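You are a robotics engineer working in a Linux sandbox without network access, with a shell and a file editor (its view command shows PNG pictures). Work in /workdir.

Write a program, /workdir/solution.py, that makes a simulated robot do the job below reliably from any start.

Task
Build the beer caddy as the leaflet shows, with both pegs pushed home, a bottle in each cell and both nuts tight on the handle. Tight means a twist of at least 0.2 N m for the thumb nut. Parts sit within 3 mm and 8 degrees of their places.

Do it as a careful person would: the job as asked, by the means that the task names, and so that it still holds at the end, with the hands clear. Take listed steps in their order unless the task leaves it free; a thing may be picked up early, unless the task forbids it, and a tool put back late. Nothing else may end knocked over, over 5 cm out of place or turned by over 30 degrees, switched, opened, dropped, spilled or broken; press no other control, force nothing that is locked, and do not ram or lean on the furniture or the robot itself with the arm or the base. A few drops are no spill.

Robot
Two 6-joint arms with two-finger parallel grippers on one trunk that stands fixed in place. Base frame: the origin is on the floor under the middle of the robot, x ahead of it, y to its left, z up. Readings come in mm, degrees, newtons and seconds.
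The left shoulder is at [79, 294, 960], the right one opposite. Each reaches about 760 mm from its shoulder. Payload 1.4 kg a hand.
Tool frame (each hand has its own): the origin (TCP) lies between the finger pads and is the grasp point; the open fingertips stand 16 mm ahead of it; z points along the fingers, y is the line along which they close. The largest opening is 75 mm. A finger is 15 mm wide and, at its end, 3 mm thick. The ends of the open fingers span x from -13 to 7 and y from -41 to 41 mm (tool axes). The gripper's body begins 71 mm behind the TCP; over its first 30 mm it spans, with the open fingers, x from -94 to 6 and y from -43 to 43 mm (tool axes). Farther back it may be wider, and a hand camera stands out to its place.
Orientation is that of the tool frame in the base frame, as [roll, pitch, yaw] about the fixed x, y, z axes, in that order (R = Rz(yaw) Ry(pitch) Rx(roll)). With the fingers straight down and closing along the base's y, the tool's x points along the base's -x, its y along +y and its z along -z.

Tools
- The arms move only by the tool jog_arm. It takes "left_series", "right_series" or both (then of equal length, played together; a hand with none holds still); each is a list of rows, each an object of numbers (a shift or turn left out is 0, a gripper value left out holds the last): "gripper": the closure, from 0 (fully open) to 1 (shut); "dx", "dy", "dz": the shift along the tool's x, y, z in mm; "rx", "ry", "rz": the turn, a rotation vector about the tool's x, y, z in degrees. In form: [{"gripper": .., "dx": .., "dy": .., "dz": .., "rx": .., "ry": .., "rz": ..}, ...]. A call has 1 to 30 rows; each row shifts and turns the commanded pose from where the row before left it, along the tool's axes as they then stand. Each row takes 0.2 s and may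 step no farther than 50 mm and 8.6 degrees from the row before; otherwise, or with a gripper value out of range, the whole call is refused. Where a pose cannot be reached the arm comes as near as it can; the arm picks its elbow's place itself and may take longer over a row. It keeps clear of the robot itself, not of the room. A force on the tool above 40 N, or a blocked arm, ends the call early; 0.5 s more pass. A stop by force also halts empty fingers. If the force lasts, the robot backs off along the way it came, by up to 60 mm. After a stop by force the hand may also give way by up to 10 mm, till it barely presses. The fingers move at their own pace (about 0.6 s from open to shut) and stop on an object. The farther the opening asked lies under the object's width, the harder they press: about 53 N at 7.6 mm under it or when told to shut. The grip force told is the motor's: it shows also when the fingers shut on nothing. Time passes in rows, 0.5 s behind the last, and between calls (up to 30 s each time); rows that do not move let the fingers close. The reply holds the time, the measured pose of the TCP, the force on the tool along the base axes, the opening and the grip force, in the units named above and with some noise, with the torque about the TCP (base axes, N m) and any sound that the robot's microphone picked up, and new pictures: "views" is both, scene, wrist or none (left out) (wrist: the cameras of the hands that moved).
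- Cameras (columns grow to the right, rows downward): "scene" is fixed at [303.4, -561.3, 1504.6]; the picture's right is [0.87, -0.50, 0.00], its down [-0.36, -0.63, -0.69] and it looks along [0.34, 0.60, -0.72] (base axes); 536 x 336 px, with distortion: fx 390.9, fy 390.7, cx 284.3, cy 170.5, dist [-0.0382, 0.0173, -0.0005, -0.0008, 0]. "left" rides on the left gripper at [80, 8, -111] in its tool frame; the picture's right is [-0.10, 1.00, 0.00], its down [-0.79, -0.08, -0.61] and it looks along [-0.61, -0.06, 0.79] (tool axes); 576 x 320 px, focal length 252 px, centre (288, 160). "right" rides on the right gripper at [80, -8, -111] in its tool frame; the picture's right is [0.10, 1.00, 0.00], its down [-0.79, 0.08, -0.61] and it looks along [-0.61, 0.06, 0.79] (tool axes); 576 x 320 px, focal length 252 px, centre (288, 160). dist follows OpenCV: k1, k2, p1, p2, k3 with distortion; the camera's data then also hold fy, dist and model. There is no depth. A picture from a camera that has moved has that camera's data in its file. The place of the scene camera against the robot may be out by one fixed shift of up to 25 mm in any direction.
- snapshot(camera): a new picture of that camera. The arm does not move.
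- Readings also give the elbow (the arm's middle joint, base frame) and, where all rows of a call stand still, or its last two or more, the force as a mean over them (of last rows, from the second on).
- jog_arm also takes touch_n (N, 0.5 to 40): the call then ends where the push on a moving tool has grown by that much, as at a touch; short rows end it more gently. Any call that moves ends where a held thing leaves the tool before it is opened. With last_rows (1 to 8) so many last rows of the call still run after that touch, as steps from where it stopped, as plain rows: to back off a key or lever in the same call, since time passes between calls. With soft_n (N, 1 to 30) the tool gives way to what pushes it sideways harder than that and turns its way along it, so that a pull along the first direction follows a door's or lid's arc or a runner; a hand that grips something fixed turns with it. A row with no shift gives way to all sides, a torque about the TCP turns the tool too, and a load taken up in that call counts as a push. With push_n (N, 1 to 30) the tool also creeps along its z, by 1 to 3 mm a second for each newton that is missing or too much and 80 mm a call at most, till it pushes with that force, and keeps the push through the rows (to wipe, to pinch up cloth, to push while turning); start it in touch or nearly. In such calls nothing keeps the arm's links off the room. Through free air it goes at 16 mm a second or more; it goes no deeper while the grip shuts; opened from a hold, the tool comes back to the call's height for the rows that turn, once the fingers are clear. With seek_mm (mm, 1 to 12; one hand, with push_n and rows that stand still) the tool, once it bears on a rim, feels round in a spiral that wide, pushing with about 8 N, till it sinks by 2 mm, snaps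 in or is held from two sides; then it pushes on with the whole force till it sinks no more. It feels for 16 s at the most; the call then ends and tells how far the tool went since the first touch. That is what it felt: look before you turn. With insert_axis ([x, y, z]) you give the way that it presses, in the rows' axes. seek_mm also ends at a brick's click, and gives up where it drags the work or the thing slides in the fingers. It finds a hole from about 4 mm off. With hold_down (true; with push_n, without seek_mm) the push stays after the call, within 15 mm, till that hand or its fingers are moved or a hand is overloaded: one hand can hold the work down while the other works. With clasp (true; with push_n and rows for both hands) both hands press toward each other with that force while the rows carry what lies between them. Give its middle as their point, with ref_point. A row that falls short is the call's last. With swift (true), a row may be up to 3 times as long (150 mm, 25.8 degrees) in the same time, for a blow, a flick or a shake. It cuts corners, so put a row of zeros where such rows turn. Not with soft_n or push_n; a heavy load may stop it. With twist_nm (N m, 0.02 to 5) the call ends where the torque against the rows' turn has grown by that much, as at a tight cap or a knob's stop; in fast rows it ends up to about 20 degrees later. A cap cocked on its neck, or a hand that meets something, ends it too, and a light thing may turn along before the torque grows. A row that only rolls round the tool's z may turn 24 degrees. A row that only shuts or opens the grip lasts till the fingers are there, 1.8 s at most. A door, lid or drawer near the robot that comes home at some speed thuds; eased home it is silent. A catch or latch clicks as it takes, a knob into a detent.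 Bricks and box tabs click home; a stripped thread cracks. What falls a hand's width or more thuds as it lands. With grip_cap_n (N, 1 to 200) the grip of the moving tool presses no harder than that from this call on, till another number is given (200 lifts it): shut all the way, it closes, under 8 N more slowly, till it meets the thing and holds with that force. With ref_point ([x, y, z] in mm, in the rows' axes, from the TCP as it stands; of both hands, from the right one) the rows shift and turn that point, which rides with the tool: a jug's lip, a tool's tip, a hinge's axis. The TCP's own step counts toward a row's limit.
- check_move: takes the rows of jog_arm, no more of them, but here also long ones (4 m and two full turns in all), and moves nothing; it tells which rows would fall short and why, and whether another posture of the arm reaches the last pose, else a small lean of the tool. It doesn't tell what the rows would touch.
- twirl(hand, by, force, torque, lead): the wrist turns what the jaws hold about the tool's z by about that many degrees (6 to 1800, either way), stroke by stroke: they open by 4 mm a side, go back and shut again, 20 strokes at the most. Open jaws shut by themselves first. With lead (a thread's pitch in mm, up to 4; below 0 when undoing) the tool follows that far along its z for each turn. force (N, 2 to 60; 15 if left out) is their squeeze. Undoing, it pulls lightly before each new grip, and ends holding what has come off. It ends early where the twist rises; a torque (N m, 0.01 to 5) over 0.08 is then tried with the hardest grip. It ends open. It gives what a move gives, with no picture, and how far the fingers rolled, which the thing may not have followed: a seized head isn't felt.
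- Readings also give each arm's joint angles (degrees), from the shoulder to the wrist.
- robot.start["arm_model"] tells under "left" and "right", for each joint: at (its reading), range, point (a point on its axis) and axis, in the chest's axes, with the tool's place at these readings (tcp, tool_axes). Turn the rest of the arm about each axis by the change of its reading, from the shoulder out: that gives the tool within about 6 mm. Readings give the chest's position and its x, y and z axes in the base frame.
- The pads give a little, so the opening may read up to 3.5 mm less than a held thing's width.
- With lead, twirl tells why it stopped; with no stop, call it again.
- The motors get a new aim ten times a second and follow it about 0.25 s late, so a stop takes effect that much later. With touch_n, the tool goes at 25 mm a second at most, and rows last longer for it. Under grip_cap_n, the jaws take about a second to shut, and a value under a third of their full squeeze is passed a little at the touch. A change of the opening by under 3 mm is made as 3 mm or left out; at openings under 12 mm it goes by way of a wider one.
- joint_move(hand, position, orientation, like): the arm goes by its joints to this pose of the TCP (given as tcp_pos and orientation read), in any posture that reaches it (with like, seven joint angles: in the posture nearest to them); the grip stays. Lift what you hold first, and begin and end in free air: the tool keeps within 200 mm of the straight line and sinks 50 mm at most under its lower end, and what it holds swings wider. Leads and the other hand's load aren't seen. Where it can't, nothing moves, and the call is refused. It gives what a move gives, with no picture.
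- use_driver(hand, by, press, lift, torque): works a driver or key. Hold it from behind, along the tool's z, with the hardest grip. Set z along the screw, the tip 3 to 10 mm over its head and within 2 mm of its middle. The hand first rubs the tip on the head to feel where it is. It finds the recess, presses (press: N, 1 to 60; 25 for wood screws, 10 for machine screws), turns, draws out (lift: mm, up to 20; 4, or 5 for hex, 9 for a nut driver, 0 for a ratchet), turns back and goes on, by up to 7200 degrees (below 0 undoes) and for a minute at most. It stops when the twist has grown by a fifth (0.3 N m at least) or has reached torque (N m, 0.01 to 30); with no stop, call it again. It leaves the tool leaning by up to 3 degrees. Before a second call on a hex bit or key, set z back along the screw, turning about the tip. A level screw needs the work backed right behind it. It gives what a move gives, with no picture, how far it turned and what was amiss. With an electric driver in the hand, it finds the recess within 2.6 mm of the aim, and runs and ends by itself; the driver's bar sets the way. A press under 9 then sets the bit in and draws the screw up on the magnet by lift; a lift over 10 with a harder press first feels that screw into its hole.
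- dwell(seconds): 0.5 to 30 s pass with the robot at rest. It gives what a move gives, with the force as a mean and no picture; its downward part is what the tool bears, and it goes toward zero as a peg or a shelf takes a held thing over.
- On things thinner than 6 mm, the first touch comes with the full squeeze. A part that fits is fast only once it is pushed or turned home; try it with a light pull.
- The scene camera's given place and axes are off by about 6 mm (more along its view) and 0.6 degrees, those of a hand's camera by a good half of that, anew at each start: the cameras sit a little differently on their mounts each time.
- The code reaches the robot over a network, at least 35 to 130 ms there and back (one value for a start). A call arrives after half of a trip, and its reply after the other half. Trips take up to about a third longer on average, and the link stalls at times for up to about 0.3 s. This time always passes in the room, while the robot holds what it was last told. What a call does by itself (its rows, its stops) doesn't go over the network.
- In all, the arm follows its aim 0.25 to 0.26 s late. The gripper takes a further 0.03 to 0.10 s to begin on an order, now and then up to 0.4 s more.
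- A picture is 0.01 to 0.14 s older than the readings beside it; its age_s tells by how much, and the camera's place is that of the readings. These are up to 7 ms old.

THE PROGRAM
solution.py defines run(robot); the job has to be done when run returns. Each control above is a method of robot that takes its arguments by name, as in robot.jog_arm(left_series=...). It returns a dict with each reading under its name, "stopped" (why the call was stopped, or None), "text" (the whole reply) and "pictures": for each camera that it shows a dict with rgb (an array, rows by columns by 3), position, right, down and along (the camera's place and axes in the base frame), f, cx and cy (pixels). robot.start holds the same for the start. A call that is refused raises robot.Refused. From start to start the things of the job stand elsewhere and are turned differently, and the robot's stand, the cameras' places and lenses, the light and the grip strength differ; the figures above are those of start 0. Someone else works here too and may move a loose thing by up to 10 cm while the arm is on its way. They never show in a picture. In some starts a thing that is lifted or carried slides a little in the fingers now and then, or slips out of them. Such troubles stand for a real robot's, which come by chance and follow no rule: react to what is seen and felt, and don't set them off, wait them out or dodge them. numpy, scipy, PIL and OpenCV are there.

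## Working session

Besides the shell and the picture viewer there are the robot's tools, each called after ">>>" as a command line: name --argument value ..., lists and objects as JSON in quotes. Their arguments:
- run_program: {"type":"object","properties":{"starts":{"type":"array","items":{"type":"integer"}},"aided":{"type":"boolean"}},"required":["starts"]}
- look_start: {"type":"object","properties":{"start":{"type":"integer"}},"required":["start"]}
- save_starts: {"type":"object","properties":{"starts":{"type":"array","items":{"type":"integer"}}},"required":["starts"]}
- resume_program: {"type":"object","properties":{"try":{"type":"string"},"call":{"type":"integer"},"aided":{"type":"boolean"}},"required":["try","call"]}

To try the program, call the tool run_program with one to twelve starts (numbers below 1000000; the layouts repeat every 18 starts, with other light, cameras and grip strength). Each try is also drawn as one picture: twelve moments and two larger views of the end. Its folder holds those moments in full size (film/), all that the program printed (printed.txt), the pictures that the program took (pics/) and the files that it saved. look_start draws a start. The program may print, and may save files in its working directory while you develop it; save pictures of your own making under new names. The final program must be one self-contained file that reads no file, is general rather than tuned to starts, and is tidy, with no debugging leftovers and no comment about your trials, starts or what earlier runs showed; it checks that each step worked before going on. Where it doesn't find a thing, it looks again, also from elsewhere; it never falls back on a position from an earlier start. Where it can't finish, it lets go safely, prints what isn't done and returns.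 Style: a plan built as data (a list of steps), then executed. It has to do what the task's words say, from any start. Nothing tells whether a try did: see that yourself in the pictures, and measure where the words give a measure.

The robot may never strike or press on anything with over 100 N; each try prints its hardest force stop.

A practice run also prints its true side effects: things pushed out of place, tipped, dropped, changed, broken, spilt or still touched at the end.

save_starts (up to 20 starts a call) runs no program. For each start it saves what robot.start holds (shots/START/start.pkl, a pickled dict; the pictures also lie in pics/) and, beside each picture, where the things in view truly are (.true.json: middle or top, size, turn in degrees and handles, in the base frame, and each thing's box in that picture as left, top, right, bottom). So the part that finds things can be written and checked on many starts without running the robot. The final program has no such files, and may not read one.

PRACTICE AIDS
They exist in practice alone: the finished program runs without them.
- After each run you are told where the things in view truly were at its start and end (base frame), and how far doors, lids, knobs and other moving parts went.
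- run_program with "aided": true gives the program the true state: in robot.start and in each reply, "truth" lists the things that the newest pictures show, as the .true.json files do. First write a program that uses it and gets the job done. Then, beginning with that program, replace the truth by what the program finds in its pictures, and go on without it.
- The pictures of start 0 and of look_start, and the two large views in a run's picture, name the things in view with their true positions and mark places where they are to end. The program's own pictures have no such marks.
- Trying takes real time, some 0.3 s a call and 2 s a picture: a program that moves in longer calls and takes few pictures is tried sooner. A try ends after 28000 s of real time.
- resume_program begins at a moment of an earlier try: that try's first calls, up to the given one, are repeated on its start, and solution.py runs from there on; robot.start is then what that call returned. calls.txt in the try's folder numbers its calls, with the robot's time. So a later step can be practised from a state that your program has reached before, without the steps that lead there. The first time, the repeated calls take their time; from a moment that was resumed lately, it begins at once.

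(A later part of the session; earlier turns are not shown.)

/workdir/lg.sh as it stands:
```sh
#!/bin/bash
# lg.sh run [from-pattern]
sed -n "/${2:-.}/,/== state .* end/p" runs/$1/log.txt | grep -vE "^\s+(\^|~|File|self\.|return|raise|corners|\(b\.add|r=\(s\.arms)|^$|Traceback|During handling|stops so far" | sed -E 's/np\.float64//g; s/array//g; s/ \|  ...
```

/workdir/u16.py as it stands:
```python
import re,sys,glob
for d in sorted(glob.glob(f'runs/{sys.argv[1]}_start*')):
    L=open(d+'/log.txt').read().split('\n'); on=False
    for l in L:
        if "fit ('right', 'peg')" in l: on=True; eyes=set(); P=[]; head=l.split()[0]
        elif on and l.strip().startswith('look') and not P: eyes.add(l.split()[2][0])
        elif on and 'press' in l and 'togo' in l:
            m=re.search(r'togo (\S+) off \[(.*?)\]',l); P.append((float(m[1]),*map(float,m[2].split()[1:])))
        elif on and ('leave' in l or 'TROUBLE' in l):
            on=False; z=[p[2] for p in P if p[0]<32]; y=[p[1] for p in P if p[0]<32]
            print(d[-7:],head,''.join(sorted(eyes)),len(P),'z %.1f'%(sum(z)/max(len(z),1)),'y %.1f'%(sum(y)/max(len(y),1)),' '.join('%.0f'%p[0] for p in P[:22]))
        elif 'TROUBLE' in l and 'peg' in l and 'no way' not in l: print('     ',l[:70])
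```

```bash
cd /workdir && W=170 ./lg.sh 040_start19 "== state 403" | sed -n 1,50p; sed -n 160,192p src/p2*.py
```

```text
== state 403 t=816.2 trouble 5
recover peg
 look 404 left 0.2s peg:0.34/37
 look 405 right 0.1s peg:0.57/35
 look 406 left 0.1s peg:0.35/39
 look 407 right 0.1s peg:0.79/34
 sits peg [ 0.35 39.17 0.79 34.49] [-6.81 -0.11 -0.41] [-17.81 -1.65 -0.54]
 look 409 left 0.2s slat:0.57/7 divide:0.59/8 peg:0.26/28
 look 411 right 0.1s board :0.59/6 peg:0.30/25
 sits peg [ 0.26 28.34 0.3 24.95] [-1.1 0. 0. ] [0. 0. 0.]
 look 413 left 0.2s peg:0.49/22
 look 415 right 0.1s peg:0.32/46
 sits peg [ 0.49 21.68 0.32 45.64] [-7.45 -0.02 -0.02] [ 4.03 -0.48 0.17]
 look 416 left 0.1s peg:0.48/23 end bo:0.80/39
 look 417 right 0.2s peg:0.36/43 end bo:0.87/13
 sits end board [ 0.8 38.52 0.87 13.2 ] [ 0.91 -0.11 -0.62] [-0.14 0.44 -0.05]
[417 835s] slide (([441., 92., 740.]), 114)
[417 835s] grasp ('left', 'end board', ([383., 27., 743.]), (1.4))
[417 835s] rest right
 move 418 right rows 21 err [-1.6 1. -3.1] [0.1 0.4 0.1] F [ 1.4 1.2 -0.3] w 29.6
 look 419 right 0.2s 
 look 421 left 0.1s end bo:0.77/75
 look 423 left 0.1s end bo:0.72/95
 move 427 left rows 40 err [ 1.6 -5.7 0.8] [-0.9 -0.5 -1.6] F [-1.6 1.1 0.3] w 11.6
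 move 428 left rows 5 err [ 4.9 -6.8 1.1] [-1.4 -1.1 -0.8] F [ 3.3 -3.7 0.5] w 11.6
 move 431 left rows 6 err [-2.1 0. -4.5] [ 0.2 0.6 -0.1] F [ 0.5 1.1 -0.9] w 29.6
 look 432 left 0.2s 
[432 897s] grasp ('right', 'peg', ([479., 3., 754.]), (2.6))
[432 897s] rest left
 look 434 left 0.2s peg:0.49/11
 look 436 right 0.2s peg:0.52/33
 look 438 right 0.1s peg:0.49/29
 look 441 right 0.2s peg:0.69/18
[441 912s] fit ('right', 'peg')
 before watch togo 0.9 off [ 0. 1.5 -1.9] turn [-0.5 0.1 0.9] sd [0.86 1.71 2.69 1.94 0.89 0.42]
 look 442 right 0.1s peg:0.69/18
 look 444 left 0.2s end bo:0.51/5 peg:0.44/6 bottle:0.38/24
 look 446 left 0.2s nut:0.51/16
 look 448 left 0.2s board :0.48/10 peg:0.19/12
 look 450 left 0.2s peg:0.30/7
 after watch togo -1.7 off [ 0. 2.1 -2.2] turn [-0.4 -0.1 1.1] sd [0.58 0.89 0.6 0.62 0.4 0.42]
 lead_in [1 1 1] left togo -1.7 off [ 0. 2.1 -2.2] turn [-0.4 -0.1 1.1] sd [0.58 0.89 0.6 0.62 0.4 0.42]
 press 451 rows 3 goal -0.5 f 2.0 -> togo -2.6 off [ 0. 1.2 -0.3] turn [ 0.1 -0.3 0.2] F [1.4 0.6 0. ]
 look 452 left 0.1s slat:0.54/8 peg:0.46/6
[452 941s] leave ('right', 'peg')
 look 456 left 0.1s slat:0.60/8 end bo:0.50/120 peg:0.50/14
 look 457 right 0.2s peg:0.70/34
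 sits peg [ 0.5 13.92 0.7 33.82] [-2.04 0.21 -0.96] [ 0.71 -1.15 -0.18]
 look 459 left 0.1s peg:0.77/17
 look 461 right 0.1s peg:0.70/30
    tip = FINGER_TIP * mirror
    knee = np.array([(6.1, 7.4, -11.7), (6.1, 1.6, -11.7), (-29.1, .6, -11.7), (-29.1, 5, -11.7)]) * mirror
    root = np.array([(7.4, 22.7, -52), (7.4, 4, -52), (-46.4, 1.8, -31), (-71, 4, -52), (-71, 20, -52)]) * mirror
    shape.solids += [solid(np.vstack([tip, knee]), ROBOT), solid(np.vstack([knee, root]), ROBOT)]
    shape.lines += [(tip[1], knee[0]), (knee[0], root[0]), (tip[0], tip[1]), (tip[0], tip[2]),
                    (tip[2], tip[4]), (tip[4], knee[2]), (knee[2], root[2])]
    return shape.box((-92, 7.5), sorted((4 * way, 24 * way)), (-70, -52), ROBOT, edges=False)


def hand_shape(side):
    shape = Shape().box((-94, 7), span(90), (-101, -70), ROBOT, edges=False)
    shape.box((-20, 7), sorted((0, 45 * side)), (-76, -62), ROBOT, edges=False)
    return shape.box((-74, -14), span(60), (-195, -101), ROBOT, edges=False)


def camera_shape(side):
    shape = Shape().box((74, 104), span(30, 8 * side), (-136, -106), ROBOT, edges=False)
    return shape.box((-14, 74), span(14, 4 * side), (-128, -112), ROBOT, edges=False)


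SHAPES = {name: shape.finish() for name, shape in {
    "floor": floor_shape(),
    "end board": board_shape(),
    "peg": Shape(3).box((-30, -8), span(18), span(18), BROWN).turned(
        [(-8, 3.9), (26, 3.9), (30, 2.4)], 0, BROWN, [2]),
    "slat": Shape().box(span(129), span(8), (0, 72), GREEN),
    "notched divider": divider_shape((0, 40), (40, 72)),
    "forked divider": divider_shape((32, 64), (0, 32)),
    "bottle": bottle_shape(),
    "handle": handle_shape(),
    "nut": Shape(3).turned([(0, 7.8), (4, 7.8)], 2, BRASS, [0]).turned(
        [(4, 12.5), (14, 12.5)], 2, BRASS, [0, 1]).hole(ring(3.4), 2, 14),
    "board rack": Shape().box(span(104), span(100), (0, 23.6), PALE),
```

```bash
cd /workdir && cat src/p4*.py
```

```text
# ---------------------------------------------------------------- what is known, and how well

FLEX = np.array([1.3, 1.3, 1.3, 0.25, 0.25, 0.25])
EXACT = np.zeros(6)


def spread(x, y=None, z=0.1, tilt=0.1, yaw=0.1):
    return np.array([x, x if y is None else y, z, tilt, tilt, yaw])


def carried(jacobian, lever):
    """The errors of a frame's origin, taken to a point that is fixed to the frame."""
    return np.vstack([jacobian[:3] + np.radians(np.cross(jacobian[3:].T, lever)).T, jacobian[3:]])


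def camera_mount(hand):
    place = np.array([80.0, 8.0 * side_of(hand), -111.5])
    along = unit([0, 0, -7.9] - place)
    right = unit(np.cross(along, UP))
    return frame(place, np.c_[right, np.cross(along, right), along])


class Thing:
    """A body or frame; its pose is kept relative to its parent (a thing, a hand's name or None)."""

    misses = 0  # views in a row that have not shown it where it should be
    found_from = None  # the camera's place when it was found, until a view from elsewhere has borne that out
    seat = None  # its place on the caddy, once it has been put there
    berth = None  # while it is held: the parent, pose and seat of the rack or seat that it came from or goes to

    def __init__(self, kind, pose, parent, slot):
        self.kind, self.pose, self.parent, self.slot = kind, pose, parent, slot

    @property
    def shape(self):
        return SHAPES[self.kind]


class World:
    """A Kalman filter over the arms' hidden errors and the poses of all things."""

    def __init__(self):
        self.cov = np.zeros((0, 0))
        self.random = np.random.default_rng(1)
        self.frames, self.things = [], []
        self.bench = None
        self.margin = 4.0  # mm that a hand at work keeps from other things
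        self.joints, self.opening, self.offsets, self.offset_slot = {}, {}, {}, {}
        self.flex, self.tool, self.camera, self.fingers = {}, {}, {}, {}
        for hand in HANDS:
            self.offsets[hand], self.offset_slot[hand] = np.zeros(6), self.grow([1.2, 1.5, 1.5, 2, 2, 2])
            self.flex[hand] = self.frame("flex", frame(), hand, FLEX)
            self.tool[hand] = self.frame("tool", frame(), self.flex[hand], spread(2.5, z=2.5, tilt=1.5, yaw=1.5))
            self.camera[hand] = self.frame("camera", camera_mount(hand), self.tool[hand],
                                           spread(2.8, z=3.2, tilt=0.35, yaw=0.35))
            self.fingers[hand] = [self.frame(kind, frame(), self.tool[hand], EXACT) for kind in ("finger +", "finger -")]

    def grow(self, deviations):
        self.cov = np.pad(self.cov, (0, 6))
        self.cov[-6:, -6:] = np.diag(np.square(deviations))
        return slice(len(self.cov) - 6, len(self.cov))

    def frame(self, kind, pose, parent, deviations):
        self.frames.append(Thing(kind, pose, parent, self.grow(deviations)))
        return self.frames[-1]

    def add(self, kind, pose, deviations, parent=None):
        self.things.append(self.frame(kind, pose, parent, deviations))
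        return self.things[-1]

    def all(self, kind):
        return [thing for thing in self.things if thing.kind == kind]

    def held(self, hand):
        return next((thing for thing in self.things if thing.parent is self.tool[hand]), None)

    def snapshot(self):
        return (self.cov.copy(), dict(self.offsets), list(self.things), [(f, f.pose) for f in self.frames])

    def restore(self, snapshot):
        cov, offsets, things, frames = snapshot
        self.cov, self.offsets, self.things = cov.copy(), dict(offsets), list(things)
        self.frames = [thing for thing, _ in frames]
        for thing, pose in frames:
            thing.pose = pose

    def pose(self, thing):
        if thing is None:
            return frame()
        if thing in HANDS:
            return tool_at(thing, self.joints[thing] + self.offsets[thing])
        return self.pose(thing.parent) @ thing.pose

    def locate(self, thing):
        """A thing's pose in the base frame, and how the state's errors shift and turn it."""
        jacobian = np.zeros((6, len(self.cov)))
        if thing is None:
            return frame(), jacobian
        if thing in HANDS:
            tool, places, axes = chain(thing, self.joints[thing] + self.offsets[thing])
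            jacobian[:, self.offset_slot[thing]] = np.c_[np.radians(np.cross(axes, tool[:3, 3] - places)), axes].T
            return tool, jacobian
        parent, jacobian = self.locate(thing.parent)
        jacobian = carried(jacobian, parent[:3, :3] @ thing.pose[:3, 3])
        jacobian[:3, thing.slot.start:thing.slot.start + 3] += parent[:3, :3]
        jacobian[3:, thing.slot.start + 3:thing.slot.stop] += parent[:3, :3]
        return parent @ thing.pose, jacobian

    def relative(self, thing, base):
        """How the state's errors move a thing against another one, along the base frame's axes."""
        (pose, own), (there, common) = self.locate(thing), self.locate(base)
        return own - carried(common, pose[:3, 3] - there[:3, 3])

    def doubt(self, thing, base, point):
        """Covariance of a thing's shift at a point, and of its turn, against another thing."""
        jacobian = carried(self.relative(thing, base), point - self.pose(thing)[:3, 3])
        return jacobian @ self.cov @ jacobian.T

    def correct(self, error):
        for hand in HANDS:
            self.offsets[hand] = self.offsets[hand] + error[self.offset_slot[hand]]
        for thing in self.frames:
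            step = error[thing.slot]
            thing.pose = frame(thing.pose[:3, 3] + step[:3], from_rotvec(step[3:]) @ thing.pose[:3, :3])

    def loosen(self, thing, deviations, about=None):
        """Adds doubt to a thing's pose, in the given frame or else along the base's axes."""
        origin = self.pose(thing)[:3, 3]
        about = frame(origin) if about is None else about
        root = carried(np.kron(np.eye(2), about[:3, :3]) * deviations, origin - about[:3, 3])
        root = np.kron(np.eye(2), self.pose(thing.parent)[:3, :3].T) @ root
        self.cov[thing.slot, thing.slot] += root @ root.T

    def tie(self, thing, jacobian):
        """Makes a thing's error follow from the state's errors as the jacobian tells."""
        rows = jacobian @ self.cov
        self.cov[thing.slot], self.cov[:, thing.slot] = rows, rows.T
        self.cov[thing.slot, thing.slot] = rows @ jacobian.T

    def attach(self, thing, parent):
        """From now on the thing moves with this parent."""
        jacobian, there = self.relative(thing, parent), self.pose(parent)
        thing.pose, thing.parent = inv(there) @ self.pose(thing), parent
        self.tie(thing, np.kron(np.eye(2), there[:3, :3].T) @ jacobian)

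    def put(self, thing, parent, pose, deviations):
        """Forgets what was known of a thing; its doubt is given along the parent's axes."""
        thing.pose, thing.parent, thing.misses = pose, parent, 0
        self.cov[thing.slot], self.cov[:, thing.slot] = 0, 0
        self.cov[thing.slot, thing.slot] = np.diag(np.square(deviations))

    def read(self, reply):
        """Takes in the arms' readings; the further an arm went, the less is known of its flex."""
        for hand in HANDS:
            turn = Rotation.from_euler("xyz", reply[hand + "_orientation"], degrees=True).as_matrix()
            joints = joints_for(hand, frame(reply[hand + "_tcp_pos"], turn))
            kept = np.exp(-norm(joints - self.joints.get(hand, joints)) / 90)
            self.joints[hand], self.opening[hand] = joints, reply[hand + "_gripper_width"]
            flex = self.flex[hand]
            flex.pose = between(frame(), flex.pose, kept)
            self.cov[flex.slot] *= kept
            self.cov[:, flex.slot] *= kept
            self.cov[flex.slot, flex.slot] += np.diag((1 - kept ** 2) * FLEX ** 2)
            for finger, way in zip(self.fingers[hand], (1, -1)):
                self.put(finger, self.tool[hand], frame((0, way * self.opening[hand] / 2, 0)), spread(0.15, 0.3, 0.15))

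    def tool_for(self, hand, joints):
        """Where the tool truly is when the joints read so."""
        return tool_at(hand, joints + self.offsets[hand]) @ self.flex[hand].pose @ self.tool[hand].pose

    def joints_to(self, hand, tool):
        return joints_for(hand, tool @ inv(self.flex[hand].pose @ self.tool[hand].pose)) - self.offsets[hand]

    def arm_bodies(self, hand, joints, opening):
        """An arm as (shape, pose) bodies: two fingers, the hand, its camera and the links."""
        tool = self.tool_for(hand, joints)
        bodies = [(shape, tool @ pose) for shape, pose in gripper_bodies(hand, opening)]
        _, places, axes = chain(hand, joints + self.offsets[hand])
        return bodies + [(SHAPES[kind], link_frame(start, end, axes[1]))
                         for start, end, kind in zip(places[1:4], places[2:5], ("link", "link", "wrist"))]

    def bodies(self, viewer):
        """All that a hand's camera may see, as things and as (shape, pose) bodies."""
        things = self.things + self.fingers["left"] + self.fingers["right"]
        bodies = [(thing.shape, self.pose(thing)) for thing in things]
        bodies.append((SHAPES[viewer + " hand"], self.pose(self.tool[viewer])))
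        hand = other(viewer)
        return things, bodies + self.arm_bodies(hand, self.joints[hand], self.opening[hand])[2:]

    def fit(self, hand, view, group, least=0.45):
        """Matches a group of things to a view and learns from those that agree with it.

        Gives, for each thing in view, the agreement and the amount of outline that it rests on."""
        relative = np.vstack([self.relative(thing, self.camera[hand]) for thing in group])
        values, ways = np.linalg.eigh(relative @ self.cov @ relative.T)
        ways, sizes = ways[:, values > 1e-5], np.sqrt(values[values > 1e-5])
        gain, root = self.cov @ relative.T @ (ways / sizes), (ways * sizes).reshape(len(group), 6, -1)
        before, error = self.snapshot(), np.zeros(len(sizes))
        for turn in range(3):
            things, bodies = self.bodies(hand)
            numbers = [things.index(thing) for thing in group]
            edges = Edges(view, self.pose(self.camera[hand]), bodies, numbers)
            if edges.weight.sum() < 2:
                self.restore(before)
                return {}
            effect = np.zeros((len(edges.body), len(sizes)))
            for number, block in zip(numbers, root):
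                own = edges.body == number
                lever = edges.point[own] - bodies[number][1][:3, 3]
                effect[own] = np.c_[edges.pull[own], np.radians(np.cross(lever, edges.pull[own]))] @ block
            chosen, start = np.arange(len(effect)), -effect @ error
            reach = np.clip(3 * np.percentile(np.linalg.norm(effect, axis=1), 85), 4, 45)
            edges.measure(int(reach if turn == 0 else min(reach, 7)))
            if turn == 0:
                error = edges.search(chosen, start, effect, self.random)
            error, _ = edges.settle(chosen, start, effect, error)
            expected = start + effect @ error
            self.restore(before)
            if np.percentile(np.abs(expected), 90) < 1.5 or turn == 2:
                break
            self.correct(gain @ error)
        scores, trusted = {}, np.zeros(len(effect), bool)
        for thing, number in zip(group, numbers):
            own = edges.body == number
            if edges.weight[own].sum() >= 2:
                scores[thing] = edges.agreement(own, expected[own]), float(edges.weight[own].sum())
                trusted |= own & (scores[thing][0] >= least)
        if trusted.any():
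            effect = effect[trusted]
            error, weight = edges.settle(chosen[trusted], start[trusted], effect, error, (0.9, 0.7))
            left = np.linalg.inv(np.eye(len(error)) + (effect.T * weight) @ effect)
            self.correct(gain @ error)
            self.cov -= gain @ (np.eye(len(error)) - left) @ gain.T
            self.cov = (self.cov + self.cov.T) / 2
        return scores
```

```bash
cd /workdir && sed -n '1,40p;150,256p' src/p5*.py; cat m5.py | head -80
```

```text
# ---------------------------------------------------------------- finding and following things

# What is looked for: its colour, how many there are, the turns to try, and its members as
# (kind, x, y, z, yaw). The parts that stand in racks are looked for together with their racks.
Sought = namedtuple("Sought", "material count yaws members")
SOUGHT = [
    Sought(GREEN, 1, range(-9, 10, 3), [
        ("slat rack", 0, 0, 0, 0), ("slat", -52, 0, 4, -90), ("slat", 0, 0, 4, -90),
        ("forked divider", 52, 0, 4, -90), ("board rack", 183, 20, 0, 0),
        ("end board", 183, -12, 4, 90), ("end board", 183, 52, 4, -90)]),
    Sought(PALE, 1, range(0, 180, 9), [("floor", 0, 0, 0, 0)]),
    Sought(BROWN, 1, range(-15, 16, 5), [("divider stand", 0, 0, 0, 0), ("notched divider", 0, 0, 4, 0)]),
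    Sought(BRASS, 4, [0], [("bottle", 0, 0, 0, 0)]),
    Sought(BROWN, 1, range(0, 180, 6), [("handle", 0, 0, 0, 0)]),
    Sought(BROWN, 2, range(0, 360, 15), [("peg", 0, 0, 9, 0)]),
    Sought(BRASS, 2, [0], [("nut", 0, 0, 0, 0)]),
]
RACKS = ("slat rack", "board rack", "divider stand")
WORKTOP = np.array([(-112.0, -660.0), (385.0, 225.0)])  # corners, from the slat rack's middle
AHEAD = flat(390, 290, BENCH_Z)  # until that rack is found: puts the worktop squarely before the robot
ON_BENCH = spread(1, z=0.04, tilt=0.03, yaw=0.7)  # how a thing slides on the bench
SLID = np.array([1.5, 0.02, 1.5, 0.05, 2.0, 0.05])  # how it slides between the fingers, along the tool's axes


def soft(values, width):
    return 0.5 + 0.5 * np.tanh(values / (2 * width))


def colour_maps(view, free):
    """For each material, how well each pixel's colour suits it, judged against the grey bench."""
    logs = np.log(cv2.GaussianBlur(view.rgb.astype(np.float32), (0, 0), 0.8) + 8)
    hues = np.stack([logs[..., 0] - logs[..., 2], logs[..., 1] - logs[..., 0]], axis=2)
    grey = free & (np.abs(hues[..., 0] - 0.07) < 0.2) & (np.abs(hues[..., 1] + 0.03) < 0.1)
    warm, green = np.moveaxis(hues - (np.median(hues[grey], axis=0) if grey.any() else 0), 2, 0)
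    red, wood = -green - 0.39 * warm, soft(warm - 0.2, 0.04)
    glare = soft(logs[..., :2].min(2) - 5.42, 0.03) * soft(warm - 0.02, 0.02)
    greens = cv2.morphologyEx(soft(green - 0.09, 0.02), cv2.MORPH_CLOSE, np.ones((7, 7)))
    return {GREEN: greens,
                fine = np.ix_(np.arange(view.size[1]) // 3, np.arange(view.size[0]) // 3)
                hits = Hits(*(column.reshape(grid[0].shape)[fine] for column in coarse[:3]), None, None)
                colours = colour_maps(view, hits.material == GREY)
            guesses = colour_guesses(world, view, camera, sought, colours[sought.material], hits)
            if not any(try_guess(world, hand, view, sought, *guess) for guess in itertools.islice(guesses, 4)):
                break
            hits = None
            if sought not in missing(world):
                break


def is_loose(thing):
    return thing.parent is None and thing.kind not in RACKS and thing.kind != "floor"


def members(world, root):
    return [root] + [thing for thing in world.things if thing.parent is root]


def root_of(world, thing):
    """The thing on the bench, or in a hand, that carries this one."""
    return root_of(world, thing.parent) if thing.parent in world.things else thing


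def mean_score(scores, things):
    """The mean agreement of some things, and the amount of their outline."""
    agreement, outline = np.array([(0, 1e-6)] + [scores[thing] for thing in things if thing in scores]).T
    return np.average(agreement, weights=outline), outline.sum()


def unsettle(world, root, mm):
    """Allows that a thing has slid by so much, on the bench or between the fingers."""
    if root.parent is None:
        world.loosen(root, ON_BENCH * [mm, mm, 1, 1, 1, mm])
    else:
        world.loosen(root, SLID * mm / 2, world.pose(root.parent))


def fit_widely(world, hand, view, group, flex=0.0):
    """Fits a group; what agrees badly is tried again with more doubt, and the better fit is kept.

    flex is the share of that doubt that also falls on the camera's own place."""
    before, families = world.snapshot(), {}
    for thing in group:
        families.setdefault(root_of(world, thing), []).append(thing)
    scores = world.fit(hand, view, group)
    for mm in (4, 12):
        poor = [root for root, family in families.items()
                for agreement, outline in [mean_score(scores, family)] if agreement < 0.58 and outline > 8]
        if not poor:
            break
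        best, doubted = world.snapshot(), sum((families[root] for root in poor), [])
        world.restore(before)
        world.loosen(world.flex[hand], FLEX * mm * flex)
        for root in poor:
            unsettle(world, root, mm)
        wider = world.fit(hand, view, group)
        if (mean_score(wider, doubted)[0] > max(mean_score(scores, doubted)[0] + 0.1, 0.5)
                and mean_score(wider, group)[0] > mean_score(scores, group)[0]):
            scores = wider
        else:
            world.restore(best)
    return scores


def refind(world, hand, view, root):
    """Tries places all round for a thing that a view does not show where it was; gives the scores at the best one."""
    family, before, found = members(world, root), world.snapshot(), [(0.0, {}, world.snapshot())]
    for offset in np.vstack([ring(25, 6), ring(52, 12), ring(82, 18)]):
        root.pose = shifted(root.pose, (*offset, 0))
        unsettle(world, root, 9)
        scores = world.fit(hand, view, family)
        agreement, outline = mean_score(scores, family)
        found.append(((agreement - 0.58) * (outline > 20) * outline, scores, world.snapshot()))
        world.restore(before)
    _, scores, best = max(found, key=lambda entry: entry[0])
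    world.restore(best)
    return scores


def absorb(world, hand, view, watched=()):
    """Learns what a view shows; gives the agreement and the outline seen for each thing in it."""
    if world.held(hand) is None and world.opening[hand] > 15:
        world.fit(hand, view, world.fingers[hand], 0.6)
    steady = [thing for thing in world.things if thing not in watched and not is_loose(thing)]
    scores = fit_widely(world, hand, view, steady, 0.17) if steady else {}
    for floor in world.all("floor"):
        agreement, outline = mean_score(scores, members(world, floor))
        if agreement < 0.3 and outline > 15 and members(world, floor)[1:]:
            scores |= refind(world, hand, view, floor)
    for thing in list(watched) + [thing for thing in world.things if is_loose(thing) and thing not in watched]:
        scores.update(world.fit(hand, view, [thing]) if thing.seat else fit_widely(world, hand, view, [thing]))
    for root in [thing for thing in world.things if thing.parent is None]:
        family = members(world, root)
        agreement, outline = mean_score(scores, family)
        if agreement > 0.5:
            root.misses = 0
            if root in doubtful(world) and outline > 6 and norm(world.pose(world.camera[hand])[:3, 3] - root.found_from) > 80:
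                root.found_from = None
        elif agreement < 0.33 and outline > 6:
            root.misses += 2 if agreement < 0.15 and outline > 40 else 1
        as_found = any([kind for kind, *_ in sought.members] == [thing.kind for thing in family] for sought in SOUGHT)
        if root.misses >= 2 and as_found:
            world.things = [thing for thing in world.things if thing not in family]
    find_missing(world, hand, view)
    world.bench = world.pose(world.all("slat rack")[0]) if world.all("slat rack") else None
    return scores
from m4 import *
import io,contextlib
for s in eval(sys.argv[1]):
    b=make(s,Builder); t=time.time(); out=io.StringIO()
    with contextlib.redirect_stdout(out):
        for i,st in enumerate(PLAN[:int(sys.argv[2])]):
            if not b.carry_out(st._replace(title=str(i)),seats_from(i)): print('GAVE UP',i); dump((b.world,{},b.reserved),f'mk/{s}.pkl'); break
    print(s,'%.0fs cpu, %.0fs sim'%(time.time()-t,b.rows*.2),' '.join(b.ev).replace('bottle','b').replace('handle','h'),'|',out.getvalue().replace('\n','; '),flush=True)
```

```bash
cd /workdir && python u16.py 040 2>&1 | grep "^start" | cut -c1-120 | tail -n +12; python u16.py 039 2>&1 | grep "^start" | cut -c1-120
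```

```text
start23 [269 lr 5 z 1.2 y -0.8 32 24 12 -1 -2
start23 [394 lr 6 z 0.9 y 0.4 37 31 21 12 -0 -1
start23 [513 lr 6 z 0.7 y -0.8 8 4 2 2 -1 -1
start23 [646 lr 5 z 0.4 y -0.1 33 22 12 -2 -2
start23 [764 lr 2 z -1.3 y -0.5 2 -2
start23 [865 lr 5 z 0.2 y 0.2 35 27 14 -0 -1
start24 [135 lr 6 z 0.4 y -1.1 36 35 29 18 0 -4
start24 [272 lr 5 z 0.5 y -0.0 35 25 13 -0 -0
start24 [366 lr 4 z -1.1 y 0.5 5 3 0 -0
start24 [417 lr 1 z 1.3 y 0.7 -5
start24 [499 lr 3 z 1.4 y -0.5 10 1 -3
start24 [584 lr 27 z 12.9 y -3.6 37 36 26 20 17 17 18 17 14 11 24 21 20 20 19 17 18 18 18 18 26 24
start24 [684  0 z 0.0 y 0.0 
start24 [712 lr 8 z -1.0 y 0.3 37 37 37 29 22 14 1 -1
start24 [823 lr 3 z 0.7 y 0.5 3 0 -1
start25 [155 lr 5 z 0.9 y 0.8 33 23 11 -1 -1
start25 [394 lr 5 z 0.6 y 0.8 37 28 13 -1 -1
start25 [500 lr 11 z 0.6 y 0.8 7 6 6 6 4 0 -1 26 16 -2 -2
start25 [630 lr 1 z 0.2 y 0.5 -1
start25 [714 lr 0 z 0.0 y 0.0 
start25 [731  0 z 0.0 y 0.0 
start27 [93 lr 9 z -0.9 y 0.6 38 38 38 36 29 21 14 0 -0
start27 [256 lr 5 z -0.1 y -0.5 35 26 13 0 -0
start27 [366 lr 3 z 0.9 y 1.3 5 -1 -1
start27 [471 lr 7 z -0.3 y -0.1 36 35 26 18 3 2 -2
start27 [560 lr 3 z -1.0 y 0.2 2 -2 -2
start27 [612 lr 1 z 0.4 y 0.8 -4
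start29 [156 lr 5 z 0.4 y 0.1 36 27 14 0 -1
start29 [317  0 z 0.0 y 0.0 
start29 [321 lr 7 z 0.2 y 0.9 38 37 29 21 15 -0 -0
start29 [418 lr 31 z 10.7 y -3.7 37 35 35 26 16 7 8 7 16 12 10 7 30 21 16 5 5 5 18 18 17 14
start29 [544 lr 5 z 0.6 y 0.0 35 24 13 0 0
start31 [130 lr 5 z 1.0 y 0.2 36 27 13 0 -1
start31 [283 lr 5 z 0.8 y 0.4 35 24 12 -0 -0
start31 [380 lr 0 z 0.0 y 0.0 
start31 [398  0 z 0.0 y 0.0 
start32 [125 lr 5 z 0.8 y 0.1 36 27 13 -0 -1
start32 [281 lr 9 z 1.1 y 0.4 36 26 12 3 3 2 1 -4 -0
start32 [405 lr 2 z 1.0 y -0.8 0 -0
start32 [551  0 z 0.0 y 0.0 
start32 [553 lr 5 z 0.5 y 0.3 35 26 13 -1 -1
start34 [158 lr 5 z 0.7 y -0.7 34 25 12 -1 -1
start34 [300 lr 5 z 0.6 y -0.5 38 29 12 -1 -1
start34 [400 lr 5 z -0.7 y -0.4 7 3 3 -0 -3
start34 [487 lr 7 z -0.5 y -0.1 16 9 3 3 3 1 0
start34 [550 lr 1 z 0.3 y -0.8 0
start34 [690 lr 5 z 0.4 y 0.2 36 26 11 -0 -1
start35 [132 lr 5 z 1.0 y 0.1 36 27 13 -0 -1
start35 [254 lr 15 z 1.3 y 0.5 39 31 21 17 17 15 13 9 2 3 3 3 1 -2 -4
start18 [147 lr 5 z 0.4 y 0.2 34 25 12 -1 -1
start18 [250 lr 5 z 0.4 y -0.8 37 28 11 -0 -1
start18 [340 lr 8 z 1.8 y -1.5 41 36 23 23 17 9 2 -4
start18 [408 lr 5 z 1.5 y 0.5 37 30 14 0 -0
start25 [188 lr 9 z 1.1 y -0.4 36 27 15 4 4 3 2 0 0
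start25 [379 lr 5 z 1.3 y -0.5 34 24 12 -1 -1
start27 [101 lr 5 z 0.1 y 0.2 34 26 13 0 -1
start27 [247 lr 37 z 1.6 y -1.2 38 37 37 37 34 34 35 33 32 23 14 6 6 5 1 -0 39 38 36 36 36 35
start27 [327 lr 5 z 0.5 y 0.1 36 27 11 -0 -1
start28 [137 lr 5 z 0.2 y -0.5 37 29 13 0 -1
start28 [329 lr 5 z 1.2 y -0.8 35 26 12 -0 -1
start30 [220 lr 5 z -0.0 y -1.3 34 26 14 1 -0
start30 [363 lr 7 z 0.0 y 0.1 37 28 14 3 3 1 0
start31 [126 lr 5 z 0.8 y 0.4 35 25 13 0 -1
start31 [279 r 21 z -2.9 y 1.5 38 37 36 34 29 28 25 23 21 20 18 16 14 13 10 7 5 4 3 1 0
start31 [351 r 19 z -3.2 y 1.1 37 35 30 25 25 24 21 20 18 16 13 11 9 7 5 3 2 -2 -2
start31 [421 r 45 z -3.5 y 3.9 38 31 23 21 19 18 17 16 14 14 13 13 12 11 10 40 38 35 34 32 31 29
start31 [585 lr 6 z 0.0 y 0.6 42 36 29 15 -1 -2
start31 [687 lr 13 z 1.4 y -1.0 28 27 25 22 19 17 14 12 9 6 4 -0 -1
start32 [122 lr 34 z -0.8 y -0.0 38 38 38 38 35 34 35 34 31 30 31 30 27 27 27 25 22 21 22 21 17 16
start32 [203 lr 5 z 0.7 y -0.5 36 29 14 -0 -0
start32 [319 r 15 z -2.1 y 2.0 37 36 33 27 21 20 19 13 12 10 8 7 6 -0 -1
start32 [386 r 17 z -1.9 y 1.0 37 36 35 29 26 25 23 18 16 16 14 10 8 7 6 1 0
start32 [468 lr 21 z 1.1 y 0.7 37 28 20 19 18 17 11 8 7 5 4 2 -0 -1 36 27 13 2 2 1 1
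start32 [652 lr 16 z -5.7 y 1.4 42 39 38 36 30 27 22 17 16 14 8 8 3 2 -2 -2
start33 [193 lr 7 z -0.2 y 1.7 38 37 30 21 14 0 -0
start33 [250 lr 5 z 0.0 y 0.5 35 24 14 -0 -0
start33 [353 lr 5 z 0.1 y 0.1 33 24 12 -1 -1
start33 [439 lr 5 z 1.3 y 0.2 39 31 16 -3 -5
start33 [545 lr 5 z 0.8 y -0.5 35 26 11 -1 -1
start34 [177 lr 5 z 0.9 y 0.5 34 25 12 -1 -2
start34 [335 lr 5 z 0.8 y 0.1 35 25 12 -1 -2
start35 [170 lr 5 z -0.0 y -0.6 36 28 13 -0 -1
start35 [365 r 19 z -1.9 y 0.8 37 36 31 26 26 24 22 21 20 17 15 14 11 8 6 3 2 0 -1
start35 [440 r 14 z -2.0 y 0.1 37 36 35 31 24 19 18 15 11 10 6 4 2 -4
start35 [504 r 15 z -2.5 y -0.0 37 35 34 31 24 19 19 18 17 11 9 8 6 1 -1
start35 [568 r 15 z -3.2 y 2.1 37 36 33 27 21 20 18 14 11 10 8 5 3 1 0
start35 [630 r 20 z -2.1 y 0.4 37 35 35 31 25 20 19 17 14 13 12 11 8 5 5 3 3 2 1 0
start35 [701 lr 67 z 0.3 y -0.7 40 40 38 36 35 34 32 29 28 27 25 24 23 22 20 20 20 18 16 15 15 13
start39 [124 lr 5 z 0.0 y -0.3 36 30 14 0 -0
start39 [243 lr 5 z 0.6 y 0.2 37 28 13 -0 -0
```

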